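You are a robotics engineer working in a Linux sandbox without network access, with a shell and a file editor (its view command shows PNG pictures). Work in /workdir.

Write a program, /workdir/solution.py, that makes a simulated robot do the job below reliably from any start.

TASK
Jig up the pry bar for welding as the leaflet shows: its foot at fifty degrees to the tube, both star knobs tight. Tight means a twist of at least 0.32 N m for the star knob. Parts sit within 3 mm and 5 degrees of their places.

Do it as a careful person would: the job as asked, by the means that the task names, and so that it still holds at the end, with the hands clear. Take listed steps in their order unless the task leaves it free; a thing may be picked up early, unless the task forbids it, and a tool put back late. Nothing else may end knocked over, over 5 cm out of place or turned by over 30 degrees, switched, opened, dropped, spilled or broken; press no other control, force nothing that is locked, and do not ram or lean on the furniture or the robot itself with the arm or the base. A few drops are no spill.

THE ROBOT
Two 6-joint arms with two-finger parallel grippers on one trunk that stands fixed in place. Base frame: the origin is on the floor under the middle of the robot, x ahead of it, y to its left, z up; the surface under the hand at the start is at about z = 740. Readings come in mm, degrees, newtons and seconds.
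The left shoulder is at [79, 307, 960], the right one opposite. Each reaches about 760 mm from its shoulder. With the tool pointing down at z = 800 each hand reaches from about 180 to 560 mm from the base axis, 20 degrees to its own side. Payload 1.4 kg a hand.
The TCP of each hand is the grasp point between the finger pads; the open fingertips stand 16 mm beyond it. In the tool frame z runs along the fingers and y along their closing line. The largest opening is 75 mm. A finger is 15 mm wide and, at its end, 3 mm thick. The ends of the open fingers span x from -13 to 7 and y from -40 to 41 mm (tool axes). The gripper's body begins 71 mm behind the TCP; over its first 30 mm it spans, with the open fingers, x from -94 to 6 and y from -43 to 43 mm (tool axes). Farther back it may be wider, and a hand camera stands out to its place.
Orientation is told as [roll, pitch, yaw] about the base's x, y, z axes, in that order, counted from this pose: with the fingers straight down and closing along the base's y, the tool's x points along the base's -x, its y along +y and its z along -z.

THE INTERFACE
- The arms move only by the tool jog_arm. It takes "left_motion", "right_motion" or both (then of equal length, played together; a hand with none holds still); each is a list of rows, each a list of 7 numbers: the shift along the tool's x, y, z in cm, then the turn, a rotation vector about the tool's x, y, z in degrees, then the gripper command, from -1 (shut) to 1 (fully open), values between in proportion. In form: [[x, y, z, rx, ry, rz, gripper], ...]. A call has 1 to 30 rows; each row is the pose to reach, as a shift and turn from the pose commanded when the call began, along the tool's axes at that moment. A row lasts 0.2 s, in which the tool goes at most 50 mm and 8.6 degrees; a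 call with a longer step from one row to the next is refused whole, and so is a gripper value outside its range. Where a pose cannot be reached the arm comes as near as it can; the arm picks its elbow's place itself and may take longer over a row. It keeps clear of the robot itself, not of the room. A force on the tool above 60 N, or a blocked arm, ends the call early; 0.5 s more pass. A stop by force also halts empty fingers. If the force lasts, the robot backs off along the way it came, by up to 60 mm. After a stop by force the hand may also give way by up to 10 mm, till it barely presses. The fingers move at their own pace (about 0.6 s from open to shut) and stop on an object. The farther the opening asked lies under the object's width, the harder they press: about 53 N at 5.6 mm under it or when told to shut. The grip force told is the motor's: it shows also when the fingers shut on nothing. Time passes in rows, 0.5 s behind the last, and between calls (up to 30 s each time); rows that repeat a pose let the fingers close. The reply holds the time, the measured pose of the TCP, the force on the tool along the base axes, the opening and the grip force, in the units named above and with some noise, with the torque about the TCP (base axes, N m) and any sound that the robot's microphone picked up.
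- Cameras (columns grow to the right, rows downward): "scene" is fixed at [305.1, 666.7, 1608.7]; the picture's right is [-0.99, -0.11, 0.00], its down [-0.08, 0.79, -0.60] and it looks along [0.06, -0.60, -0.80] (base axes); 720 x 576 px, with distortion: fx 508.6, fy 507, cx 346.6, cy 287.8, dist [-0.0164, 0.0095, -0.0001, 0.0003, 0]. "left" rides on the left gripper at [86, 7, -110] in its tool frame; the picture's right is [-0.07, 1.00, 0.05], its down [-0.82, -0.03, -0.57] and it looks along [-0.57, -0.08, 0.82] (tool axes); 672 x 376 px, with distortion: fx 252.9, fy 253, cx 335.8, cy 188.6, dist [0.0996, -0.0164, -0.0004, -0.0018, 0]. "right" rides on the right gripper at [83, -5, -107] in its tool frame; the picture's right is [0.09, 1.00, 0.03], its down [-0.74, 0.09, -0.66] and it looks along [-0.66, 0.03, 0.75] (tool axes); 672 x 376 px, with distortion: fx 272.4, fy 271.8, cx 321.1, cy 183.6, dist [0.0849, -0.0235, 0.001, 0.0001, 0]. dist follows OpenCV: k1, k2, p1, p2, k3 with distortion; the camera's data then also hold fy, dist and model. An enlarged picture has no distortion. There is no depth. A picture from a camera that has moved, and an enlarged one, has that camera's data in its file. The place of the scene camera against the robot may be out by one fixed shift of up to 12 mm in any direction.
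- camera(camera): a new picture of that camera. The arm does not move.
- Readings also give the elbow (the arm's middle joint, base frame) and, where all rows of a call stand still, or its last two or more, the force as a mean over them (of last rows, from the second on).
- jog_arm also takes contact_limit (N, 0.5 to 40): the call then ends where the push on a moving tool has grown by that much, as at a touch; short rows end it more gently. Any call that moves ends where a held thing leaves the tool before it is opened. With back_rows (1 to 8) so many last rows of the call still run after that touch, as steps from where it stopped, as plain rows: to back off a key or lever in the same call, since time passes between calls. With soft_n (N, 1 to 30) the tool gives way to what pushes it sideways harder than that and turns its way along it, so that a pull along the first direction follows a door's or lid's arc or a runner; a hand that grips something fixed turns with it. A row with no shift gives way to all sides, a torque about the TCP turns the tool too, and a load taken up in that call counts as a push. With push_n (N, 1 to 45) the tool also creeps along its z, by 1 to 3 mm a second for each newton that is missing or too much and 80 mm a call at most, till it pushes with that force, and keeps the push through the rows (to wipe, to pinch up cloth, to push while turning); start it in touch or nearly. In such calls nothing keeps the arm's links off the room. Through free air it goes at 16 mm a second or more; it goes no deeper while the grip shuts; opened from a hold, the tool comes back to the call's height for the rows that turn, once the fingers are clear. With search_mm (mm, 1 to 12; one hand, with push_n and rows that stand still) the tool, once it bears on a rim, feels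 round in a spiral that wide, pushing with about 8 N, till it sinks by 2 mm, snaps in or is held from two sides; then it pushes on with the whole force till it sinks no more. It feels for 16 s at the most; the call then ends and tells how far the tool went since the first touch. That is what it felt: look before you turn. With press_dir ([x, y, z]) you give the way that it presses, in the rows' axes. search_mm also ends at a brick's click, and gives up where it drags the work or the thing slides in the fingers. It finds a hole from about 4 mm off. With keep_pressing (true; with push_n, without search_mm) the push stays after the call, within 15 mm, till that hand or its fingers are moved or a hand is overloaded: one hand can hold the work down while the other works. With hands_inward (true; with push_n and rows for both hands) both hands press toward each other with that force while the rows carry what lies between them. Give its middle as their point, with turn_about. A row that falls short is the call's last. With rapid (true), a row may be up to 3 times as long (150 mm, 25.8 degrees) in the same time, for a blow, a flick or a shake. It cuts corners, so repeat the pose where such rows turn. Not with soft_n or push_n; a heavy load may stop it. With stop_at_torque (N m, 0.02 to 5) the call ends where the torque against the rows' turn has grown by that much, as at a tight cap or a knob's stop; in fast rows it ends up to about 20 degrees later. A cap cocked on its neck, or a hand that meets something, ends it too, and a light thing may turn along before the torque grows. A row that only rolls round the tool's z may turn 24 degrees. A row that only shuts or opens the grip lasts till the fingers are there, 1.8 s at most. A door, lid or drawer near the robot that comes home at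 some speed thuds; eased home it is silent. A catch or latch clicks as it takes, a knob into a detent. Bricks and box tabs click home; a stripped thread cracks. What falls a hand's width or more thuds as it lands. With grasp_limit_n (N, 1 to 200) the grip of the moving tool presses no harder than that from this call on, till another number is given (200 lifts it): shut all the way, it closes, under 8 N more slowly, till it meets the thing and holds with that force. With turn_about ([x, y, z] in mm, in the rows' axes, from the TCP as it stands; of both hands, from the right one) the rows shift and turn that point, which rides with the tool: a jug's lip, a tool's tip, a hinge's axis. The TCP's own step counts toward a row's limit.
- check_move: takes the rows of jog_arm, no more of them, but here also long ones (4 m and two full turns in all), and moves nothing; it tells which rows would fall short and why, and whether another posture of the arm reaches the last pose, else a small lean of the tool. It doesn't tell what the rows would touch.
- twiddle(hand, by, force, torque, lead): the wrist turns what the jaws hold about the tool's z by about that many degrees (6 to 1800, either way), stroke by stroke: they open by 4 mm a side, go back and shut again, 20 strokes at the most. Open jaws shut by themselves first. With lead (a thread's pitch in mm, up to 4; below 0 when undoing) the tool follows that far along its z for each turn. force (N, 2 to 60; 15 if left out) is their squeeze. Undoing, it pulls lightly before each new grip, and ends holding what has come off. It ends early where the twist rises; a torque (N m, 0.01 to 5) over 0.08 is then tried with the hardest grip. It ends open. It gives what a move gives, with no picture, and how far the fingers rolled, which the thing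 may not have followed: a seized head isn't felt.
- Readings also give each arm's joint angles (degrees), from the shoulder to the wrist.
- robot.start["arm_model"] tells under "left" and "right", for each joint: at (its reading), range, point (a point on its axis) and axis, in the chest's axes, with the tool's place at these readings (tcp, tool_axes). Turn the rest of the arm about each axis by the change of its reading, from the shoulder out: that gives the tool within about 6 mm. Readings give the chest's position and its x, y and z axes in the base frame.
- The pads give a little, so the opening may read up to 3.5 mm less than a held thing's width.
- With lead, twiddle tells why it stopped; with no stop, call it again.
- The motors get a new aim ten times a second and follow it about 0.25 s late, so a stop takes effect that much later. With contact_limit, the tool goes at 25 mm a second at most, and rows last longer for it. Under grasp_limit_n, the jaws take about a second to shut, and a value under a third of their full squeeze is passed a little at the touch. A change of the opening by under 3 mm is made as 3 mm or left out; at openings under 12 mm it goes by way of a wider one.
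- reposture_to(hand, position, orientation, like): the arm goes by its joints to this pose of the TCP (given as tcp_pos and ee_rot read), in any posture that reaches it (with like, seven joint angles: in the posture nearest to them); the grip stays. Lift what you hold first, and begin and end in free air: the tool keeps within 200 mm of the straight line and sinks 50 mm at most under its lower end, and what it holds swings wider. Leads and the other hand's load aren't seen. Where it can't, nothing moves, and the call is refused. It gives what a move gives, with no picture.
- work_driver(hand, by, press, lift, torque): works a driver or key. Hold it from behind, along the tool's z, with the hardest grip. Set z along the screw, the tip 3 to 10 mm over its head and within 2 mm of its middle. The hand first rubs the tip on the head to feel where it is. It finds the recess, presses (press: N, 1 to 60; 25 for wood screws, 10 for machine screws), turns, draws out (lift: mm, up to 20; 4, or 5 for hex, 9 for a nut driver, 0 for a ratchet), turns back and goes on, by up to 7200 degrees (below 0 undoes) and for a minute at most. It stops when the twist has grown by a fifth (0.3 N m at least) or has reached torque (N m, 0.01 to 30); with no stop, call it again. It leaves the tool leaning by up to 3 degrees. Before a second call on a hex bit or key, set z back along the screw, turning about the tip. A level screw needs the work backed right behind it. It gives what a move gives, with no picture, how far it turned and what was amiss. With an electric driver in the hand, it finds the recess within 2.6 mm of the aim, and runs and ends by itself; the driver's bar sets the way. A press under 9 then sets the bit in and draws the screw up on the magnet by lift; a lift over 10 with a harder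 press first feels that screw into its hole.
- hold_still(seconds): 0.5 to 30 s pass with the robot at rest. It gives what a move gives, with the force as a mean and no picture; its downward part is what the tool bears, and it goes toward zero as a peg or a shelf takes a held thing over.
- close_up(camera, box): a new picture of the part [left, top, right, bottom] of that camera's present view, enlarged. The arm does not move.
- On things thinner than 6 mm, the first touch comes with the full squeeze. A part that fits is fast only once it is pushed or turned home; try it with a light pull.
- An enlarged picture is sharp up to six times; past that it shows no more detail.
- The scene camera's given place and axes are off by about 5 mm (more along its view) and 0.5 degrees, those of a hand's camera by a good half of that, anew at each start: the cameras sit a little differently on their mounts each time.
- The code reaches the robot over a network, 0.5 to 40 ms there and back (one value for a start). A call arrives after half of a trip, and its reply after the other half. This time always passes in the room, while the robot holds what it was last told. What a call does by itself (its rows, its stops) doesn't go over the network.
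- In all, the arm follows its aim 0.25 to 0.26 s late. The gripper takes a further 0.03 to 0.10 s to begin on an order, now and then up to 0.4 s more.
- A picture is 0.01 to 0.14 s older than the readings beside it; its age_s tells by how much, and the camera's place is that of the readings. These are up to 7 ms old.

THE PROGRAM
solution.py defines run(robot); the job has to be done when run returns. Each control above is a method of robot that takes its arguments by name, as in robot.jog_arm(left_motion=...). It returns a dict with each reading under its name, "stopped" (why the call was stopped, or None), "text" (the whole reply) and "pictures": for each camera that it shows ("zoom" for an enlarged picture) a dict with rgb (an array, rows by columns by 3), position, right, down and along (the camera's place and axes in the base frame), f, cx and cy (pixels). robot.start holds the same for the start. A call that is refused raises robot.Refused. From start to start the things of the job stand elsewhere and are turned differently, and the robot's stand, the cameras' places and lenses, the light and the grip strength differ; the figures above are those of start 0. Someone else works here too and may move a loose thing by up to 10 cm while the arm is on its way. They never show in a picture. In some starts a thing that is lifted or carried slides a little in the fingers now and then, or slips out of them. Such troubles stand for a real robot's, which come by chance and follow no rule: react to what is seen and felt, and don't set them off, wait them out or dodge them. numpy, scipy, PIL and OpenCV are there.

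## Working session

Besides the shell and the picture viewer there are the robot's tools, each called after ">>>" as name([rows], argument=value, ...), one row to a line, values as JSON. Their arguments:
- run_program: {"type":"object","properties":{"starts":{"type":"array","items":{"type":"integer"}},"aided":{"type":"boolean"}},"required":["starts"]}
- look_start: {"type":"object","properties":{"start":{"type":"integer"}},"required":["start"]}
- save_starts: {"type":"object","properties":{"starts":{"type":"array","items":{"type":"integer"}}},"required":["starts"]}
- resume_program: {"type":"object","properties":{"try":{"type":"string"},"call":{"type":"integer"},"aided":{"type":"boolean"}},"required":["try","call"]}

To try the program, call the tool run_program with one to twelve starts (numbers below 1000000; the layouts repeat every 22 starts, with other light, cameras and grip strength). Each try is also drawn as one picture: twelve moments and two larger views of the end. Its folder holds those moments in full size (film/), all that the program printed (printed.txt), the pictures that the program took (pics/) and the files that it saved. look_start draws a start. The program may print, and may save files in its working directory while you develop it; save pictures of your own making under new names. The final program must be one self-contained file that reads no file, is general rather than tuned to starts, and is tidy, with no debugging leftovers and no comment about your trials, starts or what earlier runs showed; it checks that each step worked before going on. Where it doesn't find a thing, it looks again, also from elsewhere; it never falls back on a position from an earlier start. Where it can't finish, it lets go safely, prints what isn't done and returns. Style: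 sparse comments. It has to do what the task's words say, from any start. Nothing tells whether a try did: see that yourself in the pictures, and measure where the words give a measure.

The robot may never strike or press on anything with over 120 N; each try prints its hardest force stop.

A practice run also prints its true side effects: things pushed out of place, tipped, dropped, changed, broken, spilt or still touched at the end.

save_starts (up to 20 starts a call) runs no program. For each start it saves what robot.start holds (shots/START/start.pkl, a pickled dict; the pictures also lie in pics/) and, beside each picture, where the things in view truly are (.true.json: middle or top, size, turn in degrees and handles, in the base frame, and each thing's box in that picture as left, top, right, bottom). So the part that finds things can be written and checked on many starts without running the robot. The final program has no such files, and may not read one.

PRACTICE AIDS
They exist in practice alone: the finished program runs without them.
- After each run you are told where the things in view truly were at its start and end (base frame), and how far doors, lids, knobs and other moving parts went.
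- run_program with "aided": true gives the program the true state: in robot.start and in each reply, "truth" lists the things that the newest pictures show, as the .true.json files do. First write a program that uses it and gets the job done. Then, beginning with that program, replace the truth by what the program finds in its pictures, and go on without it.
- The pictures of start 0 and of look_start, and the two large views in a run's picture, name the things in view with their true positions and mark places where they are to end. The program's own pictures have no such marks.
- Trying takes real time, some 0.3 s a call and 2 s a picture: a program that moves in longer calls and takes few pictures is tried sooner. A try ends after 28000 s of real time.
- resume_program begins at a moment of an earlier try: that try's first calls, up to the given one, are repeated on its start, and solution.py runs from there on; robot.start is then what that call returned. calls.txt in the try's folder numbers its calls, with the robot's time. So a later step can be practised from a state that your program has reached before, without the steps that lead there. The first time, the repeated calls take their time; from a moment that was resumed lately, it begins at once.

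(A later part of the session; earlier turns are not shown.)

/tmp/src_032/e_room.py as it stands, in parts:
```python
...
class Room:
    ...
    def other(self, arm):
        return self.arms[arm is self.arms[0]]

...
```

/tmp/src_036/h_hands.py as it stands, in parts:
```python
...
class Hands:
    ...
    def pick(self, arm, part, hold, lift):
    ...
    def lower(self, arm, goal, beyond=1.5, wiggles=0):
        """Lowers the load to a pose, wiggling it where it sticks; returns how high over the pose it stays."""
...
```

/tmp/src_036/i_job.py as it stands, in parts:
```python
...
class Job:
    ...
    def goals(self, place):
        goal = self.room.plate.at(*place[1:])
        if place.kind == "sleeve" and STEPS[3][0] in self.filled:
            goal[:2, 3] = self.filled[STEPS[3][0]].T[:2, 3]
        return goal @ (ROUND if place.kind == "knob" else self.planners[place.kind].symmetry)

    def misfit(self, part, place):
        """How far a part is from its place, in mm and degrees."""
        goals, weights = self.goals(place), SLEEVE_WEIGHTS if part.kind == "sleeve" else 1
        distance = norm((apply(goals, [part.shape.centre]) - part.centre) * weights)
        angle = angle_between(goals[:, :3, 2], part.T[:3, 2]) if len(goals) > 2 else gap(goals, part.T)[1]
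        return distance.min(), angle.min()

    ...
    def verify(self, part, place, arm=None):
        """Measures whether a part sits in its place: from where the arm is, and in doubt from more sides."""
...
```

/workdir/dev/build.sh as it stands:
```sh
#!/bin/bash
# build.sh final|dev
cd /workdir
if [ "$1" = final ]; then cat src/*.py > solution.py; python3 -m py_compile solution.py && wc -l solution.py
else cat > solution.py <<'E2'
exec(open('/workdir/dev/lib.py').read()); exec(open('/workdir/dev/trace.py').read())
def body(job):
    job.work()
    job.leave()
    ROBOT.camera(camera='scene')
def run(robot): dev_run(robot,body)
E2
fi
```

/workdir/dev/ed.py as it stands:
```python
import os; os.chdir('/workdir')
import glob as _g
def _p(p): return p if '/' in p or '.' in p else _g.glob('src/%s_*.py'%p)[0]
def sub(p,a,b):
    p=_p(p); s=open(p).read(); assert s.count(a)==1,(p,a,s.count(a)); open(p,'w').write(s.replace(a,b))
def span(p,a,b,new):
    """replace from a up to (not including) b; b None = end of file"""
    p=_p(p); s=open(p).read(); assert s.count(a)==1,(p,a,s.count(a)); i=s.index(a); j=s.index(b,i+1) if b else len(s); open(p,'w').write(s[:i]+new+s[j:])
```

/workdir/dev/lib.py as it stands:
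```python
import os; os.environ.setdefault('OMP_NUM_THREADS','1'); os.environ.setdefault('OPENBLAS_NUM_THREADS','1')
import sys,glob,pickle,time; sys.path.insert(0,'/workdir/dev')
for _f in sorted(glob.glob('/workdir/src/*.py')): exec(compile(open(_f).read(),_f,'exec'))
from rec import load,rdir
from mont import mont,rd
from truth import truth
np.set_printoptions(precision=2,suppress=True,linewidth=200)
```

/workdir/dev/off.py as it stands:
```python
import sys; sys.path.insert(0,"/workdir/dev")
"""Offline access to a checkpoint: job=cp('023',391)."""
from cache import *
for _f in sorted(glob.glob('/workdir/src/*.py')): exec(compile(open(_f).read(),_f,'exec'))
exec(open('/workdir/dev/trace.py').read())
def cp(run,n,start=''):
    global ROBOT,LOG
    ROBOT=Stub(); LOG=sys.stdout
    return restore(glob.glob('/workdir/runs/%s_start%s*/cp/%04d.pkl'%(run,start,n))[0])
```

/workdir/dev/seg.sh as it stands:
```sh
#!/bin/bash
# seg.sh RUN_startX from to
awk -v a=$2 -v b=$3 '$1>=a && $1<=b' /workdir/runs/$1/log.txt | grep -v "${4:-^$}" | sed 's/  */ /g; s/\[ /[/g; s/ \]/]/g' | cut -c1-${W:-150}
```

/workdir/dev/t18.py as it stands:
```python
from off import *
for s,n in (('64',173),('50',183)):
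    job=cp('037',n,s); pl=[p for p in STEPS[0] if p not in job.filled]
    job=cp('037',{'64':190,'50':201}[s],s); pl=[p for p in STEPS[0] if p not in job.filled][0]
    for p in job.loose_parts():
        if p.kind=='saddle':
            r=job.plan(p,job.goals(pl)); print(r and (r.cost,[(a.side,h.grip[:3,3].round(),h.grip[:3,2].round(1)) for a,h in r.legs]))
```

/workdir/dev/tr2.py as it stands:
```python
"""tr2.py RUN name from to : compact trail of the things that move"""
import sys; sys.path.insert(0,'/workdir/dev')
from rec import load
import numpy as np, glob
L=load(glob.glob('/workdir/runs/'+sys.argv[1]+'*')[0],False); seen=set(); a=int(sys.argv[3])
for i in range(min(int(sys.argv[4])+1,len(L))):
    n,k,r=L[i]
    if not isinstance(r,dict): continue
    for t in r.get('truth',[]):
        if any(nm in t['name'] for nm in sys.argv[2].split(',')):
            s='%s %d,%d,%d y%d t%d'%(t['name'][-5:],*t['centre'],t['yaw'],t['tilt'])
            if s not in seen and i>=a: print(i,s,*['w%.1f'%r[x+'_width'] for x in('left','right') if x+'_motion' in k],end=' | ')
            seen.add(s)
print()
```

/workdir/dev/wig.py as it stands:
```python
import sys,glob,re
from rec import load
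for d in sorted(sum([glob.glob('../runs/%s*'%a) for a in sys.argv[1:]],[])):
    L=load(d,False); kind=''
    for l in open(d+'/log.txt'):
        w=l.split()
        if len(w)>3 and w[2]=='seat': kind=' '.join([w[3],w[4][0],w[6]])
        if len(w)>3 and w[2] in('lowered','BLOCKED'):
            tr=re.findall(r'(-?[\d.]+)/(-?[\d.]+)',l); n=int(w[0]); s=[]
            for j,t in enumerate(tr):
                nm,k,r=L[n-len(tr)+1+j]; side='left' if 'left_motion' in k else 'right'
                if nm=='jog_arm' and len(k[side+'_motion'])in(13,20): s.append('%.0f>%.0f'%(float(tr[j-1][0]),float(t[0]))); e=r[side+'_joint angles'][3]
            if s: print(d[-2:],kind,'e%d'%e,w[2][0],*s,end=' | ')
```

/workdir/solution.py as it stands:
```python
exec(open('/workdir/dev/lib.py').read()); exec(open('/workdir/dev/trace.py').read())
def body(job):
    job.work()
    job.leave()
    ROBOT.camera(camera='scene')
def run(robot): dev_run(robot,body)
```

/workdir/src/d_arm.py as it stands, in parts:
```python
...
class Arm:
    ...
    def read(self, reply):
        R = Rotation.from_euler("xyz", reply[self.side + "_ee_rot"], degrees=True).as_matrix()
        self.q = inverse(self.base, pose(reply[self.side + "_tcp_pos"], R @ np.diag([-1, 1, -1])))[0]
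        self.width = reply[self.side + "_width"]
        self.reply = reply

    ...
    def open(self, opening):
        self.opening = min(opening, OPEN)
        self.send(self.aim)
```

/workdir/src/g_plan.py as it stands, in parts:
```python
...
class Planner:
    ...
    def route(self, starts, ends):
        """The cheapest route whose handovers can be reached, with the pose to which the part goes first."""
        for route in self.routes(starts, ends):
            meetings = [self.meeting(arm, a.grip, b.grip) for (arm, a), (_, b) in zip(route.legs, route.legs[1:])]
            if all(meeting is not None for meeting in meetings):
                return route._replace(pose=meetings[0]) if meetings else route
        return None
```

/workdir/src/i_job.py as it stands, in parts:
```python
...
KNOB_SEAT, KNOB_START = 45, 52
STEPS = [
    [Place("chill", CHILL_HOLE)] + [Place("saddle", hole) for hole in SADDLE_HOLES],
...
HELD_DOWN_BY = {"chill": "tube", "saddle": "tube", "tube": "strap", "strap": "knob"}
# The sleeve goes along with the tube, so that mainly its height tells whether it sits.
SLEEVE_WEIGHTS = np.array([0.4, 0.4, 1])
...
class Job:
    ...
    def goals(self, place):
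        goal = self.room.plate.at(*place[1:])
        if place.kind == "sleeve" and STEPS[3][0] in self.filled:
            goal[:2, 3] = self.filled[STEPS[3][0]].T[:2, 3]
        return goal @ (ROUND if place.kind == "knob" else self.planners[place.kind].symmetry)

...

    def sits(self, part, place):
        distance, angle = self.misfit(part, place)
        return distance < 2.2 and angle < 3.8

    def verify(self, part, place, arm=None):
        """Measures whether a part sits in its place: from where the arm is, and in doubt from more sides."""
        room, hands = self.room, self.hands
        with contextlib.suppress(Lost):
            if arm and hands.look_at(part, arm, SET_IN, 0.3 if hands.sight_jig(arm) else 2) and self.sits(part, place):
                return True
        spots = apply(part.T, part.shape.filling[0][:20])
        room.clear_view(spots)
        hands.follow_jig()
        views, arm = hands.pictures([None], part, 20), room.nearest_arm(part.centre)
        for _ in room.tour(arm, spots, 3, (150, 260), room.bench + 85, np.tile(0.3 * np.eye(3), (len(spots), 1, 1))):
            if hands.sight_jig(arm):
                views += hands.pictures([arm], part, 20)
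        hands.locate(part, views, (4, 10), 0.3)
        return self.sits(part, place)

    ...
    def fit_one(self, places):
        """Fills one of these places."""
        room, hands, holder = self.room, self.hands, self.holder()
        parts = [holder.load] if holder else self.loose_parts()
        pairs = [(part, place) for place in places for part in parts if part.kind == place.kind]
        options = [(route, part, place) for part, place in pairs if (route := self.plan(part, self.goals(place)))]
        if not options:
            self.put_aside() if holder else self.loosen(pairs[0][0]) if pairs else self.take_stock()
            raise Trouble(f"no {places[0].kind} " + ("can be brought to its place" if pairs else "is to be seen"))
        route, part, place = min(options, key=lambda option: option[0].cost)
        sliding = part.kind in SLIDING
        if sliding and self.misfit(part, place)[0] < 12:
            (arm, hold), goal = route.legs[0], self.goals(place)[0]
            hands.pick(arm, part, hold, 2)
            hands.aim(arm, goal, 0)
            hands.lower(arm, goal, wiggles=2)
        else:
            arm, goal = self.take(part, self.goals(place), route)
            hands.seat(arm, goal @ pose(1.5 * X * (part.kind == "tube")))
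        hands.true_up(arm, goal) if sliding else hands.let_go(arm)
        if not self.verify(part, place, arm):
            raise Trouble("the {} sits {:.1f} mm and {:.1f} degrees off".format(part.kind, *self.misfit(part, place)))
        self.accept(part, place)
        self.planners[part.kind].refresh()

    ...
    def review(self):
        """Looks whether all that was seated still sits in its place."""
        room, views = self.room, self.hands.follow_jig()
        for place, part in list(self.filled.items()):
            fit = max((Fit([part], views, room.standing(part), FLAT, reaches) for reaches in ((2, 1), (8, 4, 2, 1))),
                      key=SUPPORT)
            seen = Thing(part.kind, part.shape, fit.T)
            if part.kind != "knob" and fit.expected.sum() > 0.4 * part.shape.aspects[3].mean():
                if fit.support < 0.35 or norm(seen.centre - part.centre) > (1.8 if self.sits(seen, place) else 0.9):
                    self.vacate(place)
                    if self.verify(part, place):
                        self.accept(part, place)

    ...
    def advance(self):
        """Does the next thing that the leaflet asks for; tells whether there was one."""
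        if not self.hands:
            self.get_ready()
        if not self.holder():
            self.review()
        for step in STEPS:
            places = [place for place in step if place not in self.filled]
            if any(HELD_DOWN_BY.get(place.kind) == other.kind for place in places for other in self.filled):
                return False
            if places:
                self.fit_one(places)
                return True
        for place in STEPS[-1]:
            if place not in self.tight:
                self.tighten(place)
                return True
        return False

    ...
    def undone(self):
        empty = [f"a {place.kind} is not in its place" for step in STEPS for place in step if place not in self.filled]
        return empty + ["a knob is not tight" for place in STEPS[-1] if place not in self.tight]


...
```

```bash
cd /workdir && python3 - <<'E'
exec(open('/workdir/dev/ed.py').read())
span('i','''    def sits(self, part, place):''','''    def verify(''','''    def covered(self, place):
        return any(other in self.filled for other in HELD_DOWN_BY.get(place, ()))

    def sits(self, part, place):
        """Asks for a margin as long as the part can still be set anew."""
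        return np.max(self.misfit(part, place) / TOLERANCE) < (1 if self.covered(place) else 0.75)

''')
span('i','''STEPS = [''','''# The sleeve goes along''','''SUPPORTS = [Place("chill", CHILL_HOLE)] + [Place("saddle", hole) for hole in SADDLE_HOLES]
PINS, BLOCK = [Place("pin", hole) for hole in PIN_HOLES], Place("block", BLOCK_HOLES[0])
TUBE, SLEEVE, FOOT = Place("tube", CHILL_HOLE, 15), Place("sleeve", CHILL_HOLE, 15), Place("foot", (86.6, -74.4), 0, 50)
STRAPS, KNOBS = [Place("strap", stud) for stud in STUDS], [Place("knob", stud, KNOB_START) for stud in STUDS]
STEPS = [SUPPORTS, PINS, [BLOCK], [TUBE], [SLEEVE], [FOOT], STRAPS, KNOBS]
HELD_DOWN_BY = {**dict.fromkeys(SUPPORTS, [TUBE]), TUBE: STRAPS, **{strap: [knob] for strap, knob in zip(STRAPS, KNOBS)}}
TOLERANCE = np.array([3.0, 5.0])
''')
sub('i','''if place.kind == "sleeve" and STEPS[3][0] in self.filled:
            goal[:2, 3] = self.filled[STEPS[3][0]].T[:2, 3]''','''if place == SLEEVE and TUBE in self.filled:
            goal[:2, 3] = self.filled[TUBE].T[:2, 3]''')
sub('i','''                    if self.verify(part, place):
''','''                    if any(self.verify(part, place) for _ in range(3 if self.covered(place) else 1)):
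''')
sub('i','''            if any(HELD_DOWN_BY.get(place.kind) == other.kind for place in places for other in self.filled):
''','''            if any(self.covered(place) and (place != TUBE or self.tight) for place in places):
''')
sub('i','''        if sliding and self.misfit(part, place)[0] < 12:
            (arm, hold), goal = route.legs[0], self.goals(place)[0]
            hands.pick(arm, part, hold, 2)
            hands.aim(arm, goal, 0)
            hands.lower(arm, goal, wiggles=2)
''','''        if sliding and not holder and (self.misfit(part, place)[0] < 12 or self.covered(place)):
            (arm, hold), goal = route.legs[0], self.goals(place)[0]
            hands.pick(arm, part, hold, 0)
            if not self.covered(place):
                hands.aim(arm, goal, 0)
                hands.lower(arm, goal, wiggles=2)
''')
sub('i','        for place in STEPS[-1]:','        for place in KNOBS:')
sub('i','for place in STEPS[-1] if','for place in KNOBS if')
E
dev/seg.sh 037_start58 690 800 "jig \|aimed" | cut -c1-150; python3 dev/tr2.py 037_start58 'handle,pin' 600 790; cd dev; python3 wig.py 037
```

```text
 697 737 see foot r 0.79 [0.9 0.7] d [-0.6 -0.2 0.] [0. -0.2 -0.2] sc 0.4 S E[-0.1 0.2 1.] t0/0
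 702 740 see foot r 0.77 [0.8 0.7] d [0.8 0.1 -0.2] [-2.6 -0.7 -0.1] sc 1.0 S E[-0.9 0.4 1.1] t3/0
 702 740 misfit foot 0.6 mm 2.8 deg [-0.5 -0.4 0.2] E[-0.9 0.4 1.1] t3/0
 703 740 MISFIT pin 2.8 mm 0.0 deg [-2.7 0.7 -0.] E[-2. 0.1 0.1] t0/4
 715 756 see pin l 0.69 [0.8 0.7 0.5 0.8] d [0.8 0.8 -0.7] [3.9 -1.4 8.6] sc 0.0 S E[-0.1 -0.3 0.5] t3/4
 715 756 misfit pin 1.3 mm 3.2 deg [-1.2 0.3 0.3] E[-0.1 -0.3 0.5] t3/4
 715 756 MISFIT tube 2.5 mm 0.3 deg [2.4 0.7 -0.] E[4.5 0.5 0.9] t0/0
 727 771 see tube l 0.84 [0.8 0.9 0.8 0.8] d [2.2 0.5 0.7] [0.7 -0.3 -0.4] sc 0.4 S E[-0.2 0.5 0.2] t1/0
 727 771 MISFIT tube 2.4 mm 0.9 deg [-2.3 0.6 -0.7] E[-0.2 0.5 0.2] t1/0
 739 790 see sleeve l 0.90 [0.9 0.9 0.9 0.9] d [2.3 -0.6 0.6] [-0.1 0.7 -3.7] sc 0.0 S E[0.3 -0.5 -0.3] t1/0
 739 790 misfit sleeve 1.2 mm 0.6 deg [-1.9 0.8 -0.9] E[0.3 -0.5 -0.3] t1/0
 739 790 pick tube left cost 1.8 lean 0 [471. 62. 790.] [-34. -0. 14.] [0. 0. -1.]
 743 794 see tube l 0.81 [0.8 0.8] d [2.1 -0.4 -1.4] [3.5 0.7 -0.3] sc 2.9 L E[-2.3 0.1 1.6] t4/0
 746 796 see tube l 0.85 [0.8 0.9] d [-0.9 -0.8 -0.1] [-0.3 -0.3 0.1] sc 2.9 L E[-1.5 -0.6 1.7] t4/0
 752 802 grasped 37.8 of 37.6 [-0.4 0.4 -1.3]
 755 803 see tube l 0.81 [0.8 0.8] d [0.1 -0.5 -0.5] [6.7 -0.1 0.2] sc 6.3 L E[-1.5 -1.7 2.1] t11/3
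 758 803 see tube l 0.85 [0.8 0.9] d [-0.7 0.4 0.2] [-3.8 -0.1 0.1] sc 0.9 S E[-0.1 -0.1 1.3] t7/3
 762 805 see tube l 0.84 [0.8 0.9] d [-0.7 -0.3 -0.3] [1.1 0.6 0.1] sc 2.8 S E[1.1 -0.9 1.1] t2/3
 773 813 lowered 3.6/0.0 2.4/2.2 1.0/2.9 [-1.7 -0.9 0.3] [-4.9, 4.5, 2.6]
 773 813 true up
 777 814 see tube l 0.78 [0.8 0.8] d [-0.5 0.7 0.] [1. 0. 0.] sc 0.9 S E[-0. -0.5 0.9] t1/0
 782 817 see tube l 0.85 [0.8 0.9] d [0.2 -0.4 -1.] [3.6 0.2 0.] sc 1.7 S E[-0.2 -1. 2.] t5/0
 782 817 MISFIT tube 1.7 mm 4.6 deg [-1.2 -0.6 1.] E[-0.2 -1. 2.] t5/0
 794 832 see tube l 0.77 [0.8 0.9 0.8 0.5] d [-0.2 -0.9 1.5] [3.2 0.7 1.5] sc 0.2 S E[0.1 -0.3 0.4] t1/0
 794 832 misfit tube 1.1 mm 0.9 deg [-0.9 0. -0.6] E[0.1 -0.3 0.4] t1/0
 795 832 pick strap right cost 1.9 lean 30 [483. -391. 780.] [-0. -12. 42.] [-0. 0.5 -0.9]
 800 842 see strap r 0.71 [0.8 0.7] d [0.5 -0. -0.9] [-0.3 0.3 0.2] sc 1.8 L E[-0.2 -0.7 0.5] t0/0
661  tube 475,53,781 y-102 t0 w22.7 | 666 p pin 452,-117,766 y-38 t0 w22.7 | 670 p pin 451,-117,767 y-38 t1 w22.7 | 672 p pin 451,-117,767 y-38 t0 w22.7 | 675 p pin 451,-117,766 y-38 t0 w32.6 | 675 p pin 509,201,767 y-68 t5 w32.6 | 675  tube 476,54,781 y-102 t0 w32.6 | 679 p pin 509,200,767 y-68 t4 w22.7 | 752 p pin 509,200,767 y-68 t1 w37.8 | 752  tube 476,53,782 y-102 t3 w37.8 | 753 p pin 509,200,766 y-68 t0 w37.8 | 753  tube 476,52,782 y-102 t3 w37.8 | 759  tube 475,52,786 y-103 t3 w37.8 | 763  tube 475,53,787 y-103 t4 w37.8 | 765  tube 475,53,787 y-103 t5 w37.8 | 767  tube 475,52,788 y-103 t5 w37.8 | 771  tube 475,52,784 y-103 t5 w37.8 | 772  tube 475,53,783 y-103 t5 w37.8 | 773  tube 475,53,783 y-103 t4 w37.8 | 774  tube 476,53,781 y-103 t0 w47.7 | 
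44 foot l 15 e44 l 2>1 | 44 knob l 30 e48 B 4>5 5>4 | 57 saddle r 30 e53 l 7>-0 | 57 knob l 14 e76 l 2>1 | 58 strap r 29 e35 l 3>-0 | 64 saddle l 15 e58 l 3>1 | 64 chill l 46 e125 l 10>8 8>2 | 67 chill r 44 e93 l 9>1 | 67 strap r 45 e37 l 4>3 3>-0 | 69 foot l 0 e77 l 4>1 | 70 saddle r 45 e69 l 7>0 | 70 block r 30 e47 l 3>0 | 70 tube l 15 e89 B 6>7 7>6 | 70 tube l 15 e86 l 3>2 2>2 | 70 foot l 29 e53 B 12>12 12>12 | 74 saddle r 15 e52 l 2>3 3>1 | 74 foot l 30 e54 l 2>0 | 74 knob l 44 e115 l 4>1 | 75 foot l 29 e69 l 3>1 | 85 saddle l 30 e138 l 10>4 | 85 pin l 45 e103 l 8>1 | 85 strap r 61 e45 l 2>-2 | 
```

```bash
cd /workdir && dev/build.sh final && dev/build.sh dev; sed -i 's/STEPS\[4\]\[0\]/SLEEVE/' dev/t18.py; (cd dev; python3 t18.py); rm -rf runs/03[3-7]*/pics
```

```text
2696 solution.py
(np.float64(8.456570448455082), [('left', array([-9., 24., 33.]), array([ 0.7,  0. , -0.7]))])
(np.float64(8.71518752339857), [('left', array([-9., 23., 32.]), array([ 0.7,  0. , -0.7]))])
```

>>> run_program(starts=[50,64,68,71,72,73,76,77,79,81,84,86], aided=true)

```text
start 50: the program ran to its end; ended at 1166 s after 950 calls; force stops 0; side effects: none; picture: runs/038_start50/film.png
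truly, at the start (base frame, mm): jig plate middle [492.0, 226.0, 771.0], turned -176.0 degrees; stop pin middle [443.0, 104.0, 740.0], turned -167.0 degrees; stop pin middle [389.0, 60.0, 752.0], turned -89.0 degrees; stop pin middle [480.0, -154.0, 752.0], turned -77.0 degrees; tube saddle middle [500.0, 33.0, 756.0], turned 103.0 degrees; clamp strap middle [627.0, -2.0, 766.0], turned -77.0 degrees; tube saddle middle [584.0, 53.0, 756.0], turned 103.0 degrees; clamp strap middle [706.0, -97.0, 742.0], turned -47.0 degrees; copper chill block middle [659.0, 71.0, 749.0], turned -55.0 degrees; angle block middle [528.0, -76.0, 755.0], turned -77.0 degrees; handle tube middle [384.0, 707.0, 766.0], turned 7.0 degrees; steel sleeve middle [371.0, 589.0, 760.0], turned 64.0 degrees; forged bar foot middle [301.0, 588.0, 765.0], turned -61.0 degrees; star knob middle [430.0, 631.0, 754.0], turned -18.0 degrees; star knob middle [520.0, 542.0, 754.0], turned 115.0 degrees; jig parts board middle [557.0, -18.0, 756.0], turned -77.0 degrees
truly, at the end (base frame, mm): jig plate middle [492.0, 226.0, 771.0], turned -176.0 degrees; stop pin middle [341.0, 250.0, 765.0], turned 164.0 degrees; stop pin middle [403.0, 307.0, 765.0], turned -96.0 degrees; stop pin middle [665.0, 284.0, 765.0], turned -30.0 degrees; tube saddle middle [523.0, 275.0, 763.0], turned 3.0 degrees; clamp strap middle [526.0, 239.0, 774.0], turned -177.0 degrees; tube saddle middle [610.0, 281.0, 763.0], turned -176.0 degrees; clamp strap middle [612.0, 245.0, 774.0], turned -177.0 degrees; copper chill block middle [461.0, 271.0, 757.0], turned -12.0 degrees; angle block middle [379.0, 211.0, 763.0], turned -177.0 degrees; handle tube middle [512.0, 275.0, 780.0], turned -176.0 degrees; steel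 sleeve middle [460.0, 271.0, 787.0], turned 134.0 degrees; forged bar foot middle [358.0, 251.0, 777.0], turned -126.0 degrees; star knob middle [612.0, 240.0, 809.0], turned 36.0 degrees; star knob middle [526.0, 234.0, 809.0], turned -133.0 degrees

start 64: the program ran to its end; ended at 1072 s after 864 calls; force stops 1, the hardest at 70 N; side effects: none; picture: runs/038_start64/film.png
truly, at the start (base frame, mm): jig plate middle [519.0, 258.0, 775.0], turned 180.0 degrees; stop pin middle [413.0, -87.0, 761.0], turned 141.0 degrees; stop pin middle [405.0, -8.0, 756.0], turned 175.0 degrees; stop pin middle [386.0, -161.0, 756.0], turned 82.0 degrees; tube saddle middle [486.0, -58.0, 760.0], turned -151.0 degrees; clamp strap middle [650.0, -45.0, 758.0], turned -92.0 degrees; tube saddle middle [567.0, -20.0, 760.0], turned 115.0 degrees; clamp strap middle [649.0, -124.0, 770.0], turned -65.0 degrees; copper chill block middle [639.0, 14.0, 753.0], turned 72.0 degrees; angle block middle [538.0, -161.0, 759.0], turned -65.0 degrees; handle tube middle [502.0, 600.0, 768.0], turned 4.0 degrees; steel sleeve middle [520.0, 542.0, 763.0], turned 6.0 degrees; forged bar foot middle [455.0, 447.0, 768.0], turned 16.0 degrees; star knob middle [585.0, 484.0, 756.0], turned -49.0 degrees; star knob middle [635.0, 545.0, 756.0], turned 176.0 degrees; bar parts board middle [515.0, 557.0, 746.0], turned -87.0 degrees
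truly, at the end (base frame, mm): jig plate middle [519.0, 258.0, 775.0], turned 180.0 degrees; stop pin middle [367.0, 293.0, 769.0], turned -12.0 degrees; stop pin middle [432.0, 347.0, 769.0], turned -121.0 degrees; stop pin middle [703.0, 305.0, 770.0], turned 49.0 degrees; tube saddle middle [554.0, 306.0, 767.0], turned 0.0 degrees; clamp strap middle [650.0, -45.0, 758.0], turned -92.0 degrees; tube saddle middle [644.0, 306.0, 767.0], turned -180.0 degrees; clamp strap middle [649.0, -124.0, 770.0], turned -65.0 degrees; copper chill block middle [490.0, 306.0, 761.0], turned 116.0 degrees; angle block middle [401.0, 251.0, 766.0], turned 179.0 degrees; handle tube middle [546.0, 305.0, 784.0], turned -179.0 degrees; steel sleeve middle [493.0, 304.0, 791.0], turned 121.0 degrees; forged bar foot middle [385.0, 292.0, 781.0], turned -133.0 degrees; star knob middle [638.0, 511.0, 756.0], turned -48.0 degrees; star knob middle [638.0, 549.0, 756.0], turned -173.0 degrees; bar parts board middle [515.0, 557.0, 746.0], turned -87.0 degrees

start 68: the program ran to its end; ended at 1121 s after 875 calls; force stops 0; side effects: none; picture: runs/038_start68/film.png
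truly, at the start (base frame, mm): jig plate middle [406.0, 227.0, 780.0], turned -88.0 degrees; stop pin middle [393.0, -165.0, 766.0], turned 89.0 degrees; stop pin middle [336.0, -236.0, 761.0], turned -1.0 degrees; stop pin middle [304.0, -84.0, 761.0], turned 147.0 degrees; tube saddle middle [486.0, 14.0, 753.0], turned -92.0 degrees; clamp strap middle [585.0, -125.0, 775.0], turned -89.0 degrees; tube saddle middle [556.0, -62.0, 765.0], turned 85.0 degrees; clamp strap middle [637.0, -172.0, 754.0], turned -95.0 degrees; copper chill block middle [633.0, -61.0, 758.0], turned 81.0 degrees; angle block middle [441.0, -258.0, 761.0], turned 175.0 degrees; handle tube middle [320.0, 619.0, 772.0], turned 14.0 degrees; steel sleeve middle [350.0, 505.0, 767.0], turned -70.0 degrees; forged bar foot middle [273.0, 492.0, 772.0], turned -37.0 degrees; star knob middle [408.0, 515.0, 761.0], turned -43.0 degrees; star knob middle [438.0, 578.0, 761.0], turned 38.0 degrees; bar parts board middle [355.0, 560.0, 751.0], turned -80.0 degrees
truly, at the end (base frame, mm): jig plate middle [406.0, 227.0, 780.0], turned -88.0 degrees; stop pin middle [323.0, 139.0, 774.0], turned -36.0 degrees; stop pin middle [379.0, 76.0, 774.0], turned 32.0 degrees; stop pin middle [354.0, 402.0, 774.0], turned -78.0 degrees; tube saddle middle [359.0, 259.0, 772.0], turned -88.0 degrees; clamp strap middle [394.0, 260.0, 783.0], turned -88.0 degrees; tube saddle middle [355.0, 346.0, 772.0], turned 92.0 degrees; clamp strap middle [391.0, 348.0, 783.0], turned -89.0 degrees; copper chill block middle [361.0, 196.0, 766.0], turned 147.0 degrees; angle block middle [419.0, 112.0, 771.0], turned -88.0 degrees; handle tube middle [359.0, 248.0, 789.0], turned -88.0 degrees; steel sleeve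 middle [361.0, 196.0, 796.0], turned -142.0 degrees; forged bar foot middle [378.0, 93.0, 786.0], turned -38.0 degrees; star knob middle [396.0, 347.0, 818.0], turned -107.0 degrees; star knob middle [399.0, 260.0, 818.0], turned 14.0 degrees; bar parts board middle [355.0, 560.0, 751.0], turned -80.0 degrees

start 71: the program ran to its end; ended at 1558 s after 1221 calls; force stops 0; side effects: none; picture: runs/038_start71/film.png
truly, at the start (base frame, mm): jig plate middle [506.0, 42.0, 786.0], turned 179.0 degrees; stop pin middle [316.0, -214.0, 768.0], turned -76.0 degrees; stop pin middle [377.0, -114.0, 768.0], turned -148.0 degrees; stop pin middle [571.0, -143.0, 768.0], turned 37.0 degrees; tube saddle middle [308.0, -322.0, 766.0], turned 80.0 degrees; clamp strap middle [569.0, -284.0, 782.0], turned -99.0 degrees; tube saddle middle [551.0, -220.0, 771.0], turned 81.0 degrees; clamp strap middle [559.0, -344.0, 782.0], turned -99.0 degrees; copper chill block middle [625.0, -232.0, 765.0], turned 72.0 degrees; angle block middle [454.0, -313.0, 770.0], turned -101.0 degrees; handle tube middle [587.0, 469.0, 780.0], turned -179.0 degrees; steel sleeve middle [577.0, 327.0, 775.0], turned 143.0 degrees; forged bar foot middle [484.0, 373.0, 779.0], turned 126.0 degrees; star knob middle [610.0, 348.0, 769.0], turned -65.0 degrees; star knob middle [684.0, 292.0, 769.0], turned -26.0 degrees; bar parts board middle [583.0, 393.0, 759.0], turned -105.0 degrees
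truly, at the end (base frame, mm): jig plate middle [506.0, 42.0, 786.0], turned 179.0 degrees; stop pin middle [426.0, 126.0, 780.0], turned -49.0 degrees; stop pin middle [363.0, 76.0, 780.0], turned -153.0 degrees; stop pin middle [676.0, 84.0, 780.0], turned 45.0 degrees; tube saddle middle [623.0, 85.0, 779.0], turned 179.0 degrees; clamp strap middle [622.0, 51.0, 789.0], turned 180.0 degrees; tube saddle middle [539.0, 86.0, 779.0], turned 179.0 degrees; clamp strap middle [538.0, 52.0, 789.0], turned 179.0 degrees; copper chill block middle [479.0, 87.0, 773.0], turned 19.0 degrees; angle block middle [395.0, 36.0, 778.0], turned 179.0 degrees; handle tube middle [529.0, 86.0, 794.0], turned 179.0 degrees; steel sleeve middle [479.0, 87.0, 801.0], turned 77.0 degrees; forged bar foot middle [380.0, 75.0, 792.0], turned -131.0 degrees; star knob middle [539.0, 47.0, 823.0], turned 153.0 degrees; star knob middle [622.0, 46.0, 823.0], turned 171.0 degrees; jig parts board middle [500.0, -273.0, 772.0], turned -99.0 degrees

start 72: the program ran to its end; ended at 1244 s after 999 calls; force stops 0; side effects: none; picture: runs/038_start72/film.png
truly, at the start (base frame, mm): jig plate middle [492.0, 226.0, 771.0], turned -176.0 degrees; stop pin middle [444.0, 104.0, 740.0], turned -167.0 degrees; stop pin middle [389.0, 60.0, 752.0], turned -89.0 degrees; stop pin middle [480.0, -154.0, 752.0], turned -77.0 degrees; tube saddle middle [500.0, 33.0, 756.0], turned 103.0 degrees; clamp strap middle [627.0, -2.0, 766.0], turned -77.0 degrees; tube saddle middle [584.0, 53.0, 756.0], turned 103.0 degrees; clamp strap middle [697.0, -91.0, 745.0], turned -55.0 degrees; copper chill block middle [659.0, 71.0, 749.0], turned -55.0 degrees; angle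 block middle [528.0, -76.0, 755.0], turned -77.0 degrees; handle tube middle [384.0, 707.0, 766.0], turned 7.0 degrees; steel sleeve middle [371.0, 589.0, 760.0], turned 64.0 degrees; forged bar foot middle [301.0, 588.0, 765.0], turned -61.0 degrees; star knob middle [430.0, 631.0, 754.0], turned -18.0 degrees; star knob middle [520.0, 542.0, 754.0], turned 115.0 degrees; bar parts board middle [401.0, 627.0, 743.0], turned -89.0 degrees
truly, at the end (base frame, mm): jig plate middle [492.0, 226.0, 771.0], turned -176.0 degrees; stop pin middle [341.0, 250.0, 765.0], turned 57.0 degrees; stop pin middle [403.0, 307.0, 765.0], turned -81.0 degrees; stop pin middle [665.0, 284.0, 765.0], turned -13.0 degrees; tube saddle middle [523.0, 274.0, 763.0], turned 3.0 degrees; clamp strap middle [526.0, 239.0, 774.0], turned -176.0 degrees; tube saddle middle [610.0, 280.0, 763.0], turned -176.0 degrees; clamp strap middle [612.0, 245.0, 774.0], turned -177.0 degrees; copper chill block middle [460.0, 271.0, 757.0], turned -88.0 degrees; angle block middle [378.0, 211.0, 763.0], turned -176.0 degrees; handle tube middle [512.0, 273.0, 780.0], turned -176.0 degrees; steel sleeve middle [460.0, 270.0, 787.0], turned -122.0 degrees; forged bar foot middle [359.0, 251.0, 777.0], turned -126.0 degrees; star knob middle [526.0, 234.0, 809.0], turned -76.0 degrees; star knob middle [612.0, 240.0, 809.0], turned 38.0 degrees

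start 73: the program ran to its end; ended at 1417 s after 1114 calls; force stops 0; side effects: none; picture: runs/038_start73/film.png
truly, at the start (base frame, mm): jig plate middle [541.0, 54.0, 779.0], turned -94.0 degrees; stop pin middle [477.0, -152.0, 749.0], turned -8.0 degrees; stop pin middle [679.0, -383.0, 761.0], turned 89.0 degrees; stop pin middle [418.0, -141.0, 750.0], turned -173.0 degrees; tube saddle middle [476.0, -211.0, 764.0], turned 82.0 degrees; clamp strap middle [577.0, -287.0, 775.0], turned -98.0 degrees; tube saddle middle [559.0, -223.0, 764.0], turned 82.0 degrees; clamp strap middle [578.0, -368.0, 754.0], turned -157.0 degrees; copper chill block middle [632.0, -234.0, 758.0], turned 29.0 degrees; angle block middle [406.0, -382.0, 756.0], turned -19.0 degrees; handle tube middle [541.0, 456.0, 772.0], turned 164.0 degrees; steel sleeve middle [530.0, 395.0, 767.0], turned 125.0 degrees; forged bar foot middle [516.0, 318.0, 772.0], turned 101.0 degrees; star knob middle [577.0, 386.0, 761.0], turned 119.0 degrees; star knob middle [658.0, 332.0, 761.0], turned -6.0 degrees; bar parts board middle [561.0, 392.0, 751.0], turned -98.0 degrees
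truly, at the end (base frame, mm): jig plate middle [541.0, 54.0, 779.0], turned -94.0 degrees; stop pin middle [498.0, -88.0, 773.0], turned 38.0 degrees; stop pin middle [452.0, -21.0, 773.0], turned 3.0 degrees; stop pin middle [509.0, 227.0, 773.0], turned 42.0 degrees; tube saddle middle [505.0, 173.0, 772.0], turned 86.0 degrees; clamp strap middle [533.0, 87.0, 782.0], turned -94.0 degrees; tube saddle middle [499.0, 90.0, 772.0], turned 86.0 degrees; clamp strap middle [539.0, 171.0, 782.0], turned -95.0 degrees; copper chill block middle [494.0, 29.0, 766.0], turned -167.0 degrees; angle block middle [540.0, -58.0, 771.0], turned -94.0 degrees; handle tube middle [498.0, 79.0, 788.0], turned -94.0 degrees; steel sleeve middle [495.0, 29.0, 794.0], turned -120.0 degrees; forged bar foot middle [500.0, -71.0, 785.0], turned -45.0 degrees; star knob middle [544.0, 171.0, 816.0], turned -63.0 degrees; star knob middle [538.0, 87.0, 816.0], turned 120.0 degrees; jig parts board middle [507.0, -277.0, 765.0], turned -98.0 degrees

start 76: the program ran to its end; ended at 1396 s after 1085 calls; force stops 0; side effects: none; picture: runs/038_start76/film.png
truly, at the start (base frame, mm): jig plate middle [525.0, 102.0, 788.0], turned -74.0 degrees; stop pin middle [554.0, -112.0, 769.0], turned -104.0 degrees; stop pin middle [469.0, -279.0, 774.0], turned -169.0 degrees; stop pin middle [504.0, -137.0, 769.0], turned -129.0 degrees; tube saddle middle [394.0, -163.0, 767.0], turned 2.0 degrees; clamp strap middle [649.0, -204.0, 783.0], turned -63.0 degrees; tube saddle middle [594.0, -161.0, 772.0], turned 117.0 degrees; clamp strap middle [677.0, -261.0, 783.0], turned -63.0 degrees; copper chill block middle [664.0, -126.0, 766.0], turned -157.0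 degrees; angle block middle [443.0, -376.0, 763.0], turned -48.0 degrees; handle tube middle [366.0, 471.0, 781.0], turned 179.0 degrees; steel sleeve middle [417.0, 358.0, 776.0], turned 30.0 degrees; forged bar foot middle [292.0, 310.0, 780.0], turned 79.0 degrees; star knob middle [452.0, 391.0, 769.0], turned -89.0 degrees; star knob middle [523.0, 421.0, 769.0], turned -166.0 degrees; bar parts board middle [406.0, 400.0, 759.0], turned -74.0 degrees
truly, at the end (base frame, mm): jig plate middle [525.0, 102.0, 788.0], turned -74.0 degrees; stop pin middle [432.0, 260.0, 782.0], turned 9.0 degrees; stop pin middle [535.0, -51.0, 782.0], turned 158.0 degrees; stop pin middle [466.0, -3.0, 782.0], turned 130.0 degrees; tube saddle middle [447.0, 206.0, 780.0], turned 106.0 degrees; clamp strap middle [481.0, 217.0, 791.0], turned -74.0 degrees; tube saddle middle [471.0, 122.0, 780.0], turned 106.0 degrees; clamp strap middle [505.0, 132.0, 791.0], turned -74.0 degrees; angle block middle [565.0, -6.0, 779.0], turned -73.0 degrees; handle tube middle [474.0, 112.0, 797.0], turned -74.0 degrees; steel sleeve middle [489.0, 62.0, 804.0], turned -100.0 degrees; forged bar foot middle [530.0, -34.0, 794.0], turned -23.0 degrees; star knob middle [510.0, 133.0, 826.0], turned 23.0 degrees; star knob middle [486.0, 217.0, 826.0], turned -162.0 degrees; bar parts board middle [406.0, 400.0, 759.0], turned -74.0 degrees; blanket middle [550.0, 730.0, 769.0], its own corners [[471.0, 707.0, 750.0], [587.0, 672.0, 748.0], [657.0, 662.0, 748.0], [581.0, 830.0, 748.0]], 18% lying open

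start 77: the program ran to its end; ended at 1508 s after 1130 calls; force stops 0; side effects: none; picture: runs/038_start77/film.png
truly, at the start (base frame, mm): jig plate middle [466.0, 38.0, 781.0], turned 94.0 degrees; stop pin middle [257.0, -133.0, 761.0], turned -6.0 degrees; stop pin middle [568.0, -404.0, 748.0], turned -108.0 degrees; stop pin middle [251.0, -260.0, 779.0], turned -88.0 degrees; tube saddle middle [229.0, -353.0, 758.0], turned 105.0 degrees; clamp strap middle [531.0, -331.0, 758.0], turned -128.0 degrees; tube saddle middle [476.0, -236.0, 764.0], turned 66.0 degrees; clamp strap middle [451.0, -367.0, 775.0], turned -114.0 degrees; copper chill block middle [549.0, -268.0, 758.0], turned 50.0 degrees; angle block middle [312.0, -403.0, 759.0], turned -1.0 degrees; handle tube middle [510.0, 422.0, 773.0], turned 1.0 degrees; steel sleeve middle [536.0, 353.0, 768.0], turned 162.0 degrees; forged bar foot middle [373.0, 316.0, 773.0], turned 137.0 degrees; star knob middle [570.0, 322.0, 761.0], turned -107.0 degrees; star knob middle [628.0, 321.0, 761.0], turned -1.0 degrees; bar parts board middle [519.0, 368.0, 751.0], turned -99.0 degrees
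truly, at the end (base frame, mm): jig plate middle [467.0, 38.0, 781.0], turned 95.0 degrees; stop pin middle [529.0, -140.0, 776.0], turned 23.0 degrees; stop pin middle [489.0, 194.0, 774.0], turned -109.0 degrees; stop pin middle [549.0, 132.0, 774.0], turned -73.0 degrees; tube saddle middle [517.0, 7.0, 773.0], turned -86.0 degrees; clamp strap middle [480.0, 4.0, 784.0], turned 95.0 degrees; tube saddle middle [524.0, -83.0, 774.0], turned -86.0 degrees; clamp strap middle [488.0, -86.0, 785.0], turned 95.0 degrees; angle block middle [449.0, 155.0, 772.0], turned 95.0 degrees; handle tube middle [516.0, 18.0, 790.0], turned 95.0 degrees; steel sleeve middle [512.0, 72.0, 797.0], turned 179.0 degrees; forged bar foot middle [490.0, 177.0, 787.0], turned 145.0 degrees; star knob middle [476.0, 3.0, 821.0], turned -104.0 degrees; star knob middle [483.0, -86.0, 821.0], turned 132.0 degrees

start 79: the program ran to its end; ended at 1267 s after 965 calls; force stops 0; side effects: none; picture: runs/038_start79/film.png
truly, at the start (base frame, mm): jig plate middle [497.0, 126.0, 783.0], turned -77.0 degrees; stop pin middle [414.0, -140.0, 769.0], turned -176.0 degrees; stop pin middle [701.0, -190.0, 764.0], turned 168.0 degrees; stop pin middle [542.0, -83.0, 752.0], turned 156.0 degrees; tube saddle middle [491.0, -146.0, 767.0], turned 176.0 degrees; clamp strap middle [605.0, -212.0, 778.0], turned -91.0 degrees; tube saddle middle [577.0, -149.0, 767.0], turned 89.0 degrees; clamp strap middle [670.0, -310.0, 753.0], turned 11.0 degrees; copper chill block middle [654.0, -150.0, 761.0], turned 73.0 degrees; angle block middle [491.0, -258.0, 766.0], turned -91.0 degrees; handle tube middle [431.0, 498.0, 772.0], turned 31.0 degrees; steel sleeve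 middle [482.0, 391.0, 771.0], turned 43.0 degrees; forged bar foot middle [329.0, 373.0, 776.0], turned 179.0 degrees; star knob middle [464.0, 456.0, 765.0], turned 102.0 degrees; star knob middle [541.0, 446.0, 765.0], turned 73.0 degrees; bar parts board middle [421.0, 457.0, 755.0], turned -83.0 degrees
truly, at the end (base frame, mm): jig plate middle [497.0, 126.0, 783.0], turned -77.0 degrees; stop pin middle [432.0, 25.0, 777.0], turned 141.0 degrees; stop pin middle [499.0, -26.0, 777.0], turned 135.0 degrees; stop pin middle [413.0, 286.0, 777.0], turned -170.0 degrees; tube saddle middle [426.0, 232.0, 775.0], turned -77.0 degrees; clamp strap middle [480.0, 156.0, 786.0], turned -77.0 degrees; tube saddle middle [445.0, 148.0, 775.0], turned 103.0 degrees; clamp strap middle [460.0, 240.0, 786.0], turned -77.0 degrees; copper chill block middle [459.0, 87.0, 769.0], turned 37.0 degrees; angle block middle [531.0, 16.0, 774.0], turned -77.0 degrees; handle tube middle [447.0, 138.0, 791.0], turned -77.0 degrees; steel sleeve middle [459.0, 88.0, 798.0], turned 54.0 degrees; forged bar foot middle [494.0, -8.0, 789.0], turned -27.0 degrees; star knob middle [465.0, 241.0, 821.0], turned 36.0 degrees; star knob middle [484.0, 157.0, 821.0], turned -95.0 degrees

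start 81: the program ran to its end; ended at 1628 s after 1301 calls; force stops 0; side effects: none; picture: runs/038_start81/film.png
truly, at the start (base frame, mm): jig plate middle [532.0, 15.0, 777.0], turned 80.0 degrees; stop pin middle [291.0, -196.0, 775.0], turned 47.0 degrees; stop pin middle [270.0, -332.0, 775.0], turned 38.0 degrees; stop pin middle [332.0, -156.0, 757.0], turned -180.0 degrees; tube saddle middle [604.0, -436.0, 755.0], turned -124.0 degrees; clamp strap middle [507.0, -317.0, 772.0], turned -100.0 degrees; tube saddle middle [488.0, -246.0, 761.0], turned 80.0 degrees; clamp strap middle [495.0, -383.0, 772.0], turned -100.0 degrees; copper chill block middle [570.0, -260.0, 754.0], turned -141.0 degrees; angle block middle [379.0, -349.0, 759.0], turned -100.0 degrees; handle tube middle [554.0, 430.0, 766.0], turned 18.0 degrees; steel sleeve middle [555.0, 328.0, 762.0], turned -37.0 degrees; forged bar foot middle [445.0, 323.0, 768.0], turned 162.0 degrees; star knob middle [603.0, 322.0, 756.0], turned -42.0 degrees; star knob middle [648.0, 367.0, 756.0], turned 133.0 degrees; bar parts board middle [560.0, 371.0, 745.0], turned -94.0 degrees
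truly, at the end (base frame, mm): jig plate middle [532.0, 15.0, 777.0], turned 80.0 degrees; stop pin middle [594.0, 166.0, 770.0], turned 55.0 degrees; stop pin middle [639.0, 88.0, 770.0], turned 94.0 degrees; stop pin middle [549.0, -179.0, 770.0], turned -135.0 degrees; tube saddle middle [575.0, -29.0, 769.0], turned -100.0 degrees; clamp strap middle [522.0, -115.0, 780.0], turned 80.0 degrees; tube saddle middle [559.0, -121.0, 769.0], turned 80.0 degrees; clamp strap middle [537.0, -22.0, 780.0], turned 80.0 degrees; copper chill block middle [586.0, 37.0, 762.0], turned -142.0 degrees; angle block middle [545.0, 137.0, 768.0], turned 80.0 degrees; handle tube middle [577.0, -17.0, 786.0], turned 81.0 degrees; steel sleeve middle [586.0, 37.0, 794.0], turned -2.0 degrees; forged bar foot middle [590.0, 147.0, 783.0], turned 131.0 degrees; star knob middle [532.0, -22.0, 818.0], turned 69.0 degrees; star knob middle [516.0, -113.0, 818.0], turned 156.0 degrees; jig parts board middle [431.0, -304.0, 761.0], turned -100.0 degrees

start 84: the program ran to its end; ended at 630 s after 456 calls; force stops 0; side effects: none; picture: runs/038_start84/film.png
truly, at the start (base frame, mm): jig plate middle [528.0, 25.0, 788.0], turned -122.0 degrees; stop pin middle [265.0, -172.0, 773.0], turned -9.0 degrees; stop pin middle [180.0, -431.0, 755.0], turned -19.0 degrees; stop pin middle [241.0, -210.0, 773.0], turned -10.0 degrees; tube saddle middle [339.0, -209.0, 772.0], turned -113.0 degrees; clamp strap middle [428.0, -318.0, 783.0], turned -117.0 degrees; tube saddle middle [424.0, -246.0, 772.0], turned -112.0 degrees; clamp strap middle [404.0, -377.0, 783.0], turned -121.0 degrees; copper chill block middle [500.0, -278.0, 765.0], turned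 -112.0 degrees; angle block middle [294.0, -321.0, 770.0], turned -113.0 degrees; handle tube middle [724.0, 375.0, 779.0], turned 171.0 degrees; steel sleeve middle [675.0, 258.0, 774.0], turned -171.0 degrees; forged bar foot middle [537.0, 306.0, 779.0], turned 63.0 degrees; star knob middle [708.0, 314.0, 767.0], turned -4.0 degrees; star knob middle [801.0, 253.0, 767.0], turned -131.0 degrees; jig parts board middle [356.0, -289.0, 772.0], turned -113.0 degrees
truly, at the end (base frame, mm): jig plate middle [528.0, 25.0, 788.0], turned -122.0 degrees; stop pin middle [415.0, -93.0, 781.0], turned 99.0 degrees; stop pin middle [180.0, -431.0, 755.0], turned -19.0 degrees; stop pin middle [402.0, -4.0, 781.0], turned 151.0 degrees; tube saddle middle [554.0, 162.0, 780.0], turned -122.0 degrees; clamp strap middle [428.0, -318.0, 783.0], turned -117.0 degrees; tube saddle middle [505.0, 83.0, 780.0], turned -122.0 degrees; clamp strap middle [404.0, -377.0, 783.0], turned -121.0 degrees; copper chill block middle [470.0, 25.0, 773.0], turned 172.0 degrees; angle block middle [294.0, -321.0, 770.0], turned -113.0 degrees; handle tube middle [724.0, 375.0, 779.0], turned 171.0 degrees; steel sleeve middle [675.0, 258.0, 774.0], turned -171.0 degrees; forged bar foot middle [537.0, 306.0, 779.0], turned 63.0 degrees; star knob middle [708.0, 314.0, 767.0], turned -4.0 degrees; star knob middle [801.0, 253.0, 767.0], turned -131.0 degrees; jig parts board middle [356.0, -289.0, 772.0], turned -113.0 degrees

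start 86: the program ran to its end; ended at 1308 s after 1023 calls; force stops 0; side effects: none; picture: runs/038_start86/film.png
truly, at the start (base frame, mm): jig plate middle [519.0, 258.0, 775.0], turned 180.0 degrees; stop pin middle [412.0, -87.0, 761.0], turned 141.0 degrees; stop pin middle [405.0, -8.0, 756.0], turned 175.0 degrees; stop pin middle [386.0, -161.0, 756.0], turned 82.0 degrees; tube saddle middle [486.0, -58.0, 760.0], turned -151.0 degrees; clamp strap middle [661.0, -46.0, 758.0], turned -94.0 degrees; tube saddle middle [567.0, -20.0, 760.0], turned 115.0 degrees; clamp strap middle [649.0, -124.0, 770.0], turned -65.0 degrees; copper chill block middle [639.0, 14.0, 753.0], turned 72.0 degrees; angle block middle [538.0, -161.0, 759.0], turned -65.0 degrees; handle tube middle [502.0, 600.0, 768.0], turned 4.0 degrees; steel sleeve middle [520.0, 542.0, 763.0], turned 6.0 degrees; forged bar foot middle [455.0, 447.0, 768.0], turned 16.0 degrees; star knob middle [585.0, 484.0, 756.0], turned -49.0 degrees; star knob middle [635.0, 545.0, 756.0], turned 176.0 degrees; bar parts board middle [515.0, 557.0, 746.0], turned -87.0 degrees
truly, at the end (base frame, mm): jig plate middle [519.0, 258.0, 775.0], turned 180.0 degrees; stop pin middle [433.0, 348.0, 769.0], turned 45.0 degrees; stop pin middle [366.0, 293.0, 769.0], turned 23.0 degrees; stop pin middle [701.0, 305.0, 769.0], turned 99.0 degrees; tube saddle middle [554.0, 306.0, 767.0], turned 180.0 degrees; clamp strap middle [554.0, 269.0, 778.0], turned -180.0 degrees; tube saddle middle [644.0, 306.0, 767.0], turned 180.0 degrees; clamp strap middle [643.0, 269.0, 778.0], turned -180.0 degrees; copper chill block middle [490.0, 306.0, 761.0], turned 105.0 degrees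; angle block middle [401.0, 251.0, 766.0], turned 180.0 degrees; handle tube middle [543.0, 306.0, 784.0], turned -180.0 degrees; steel sleeve middle [490.0, 306.0, 791.0], turned 65.0 degrees; forged bar foot middle [385.0, 293.0, 781.0], turned -130.0 degrees; star knob middle [554.0, 264.0, 815.0], turned 98.0 degrees; star knob middle [643.0, 264.0, 814.0], turned 123.0 degrees
```

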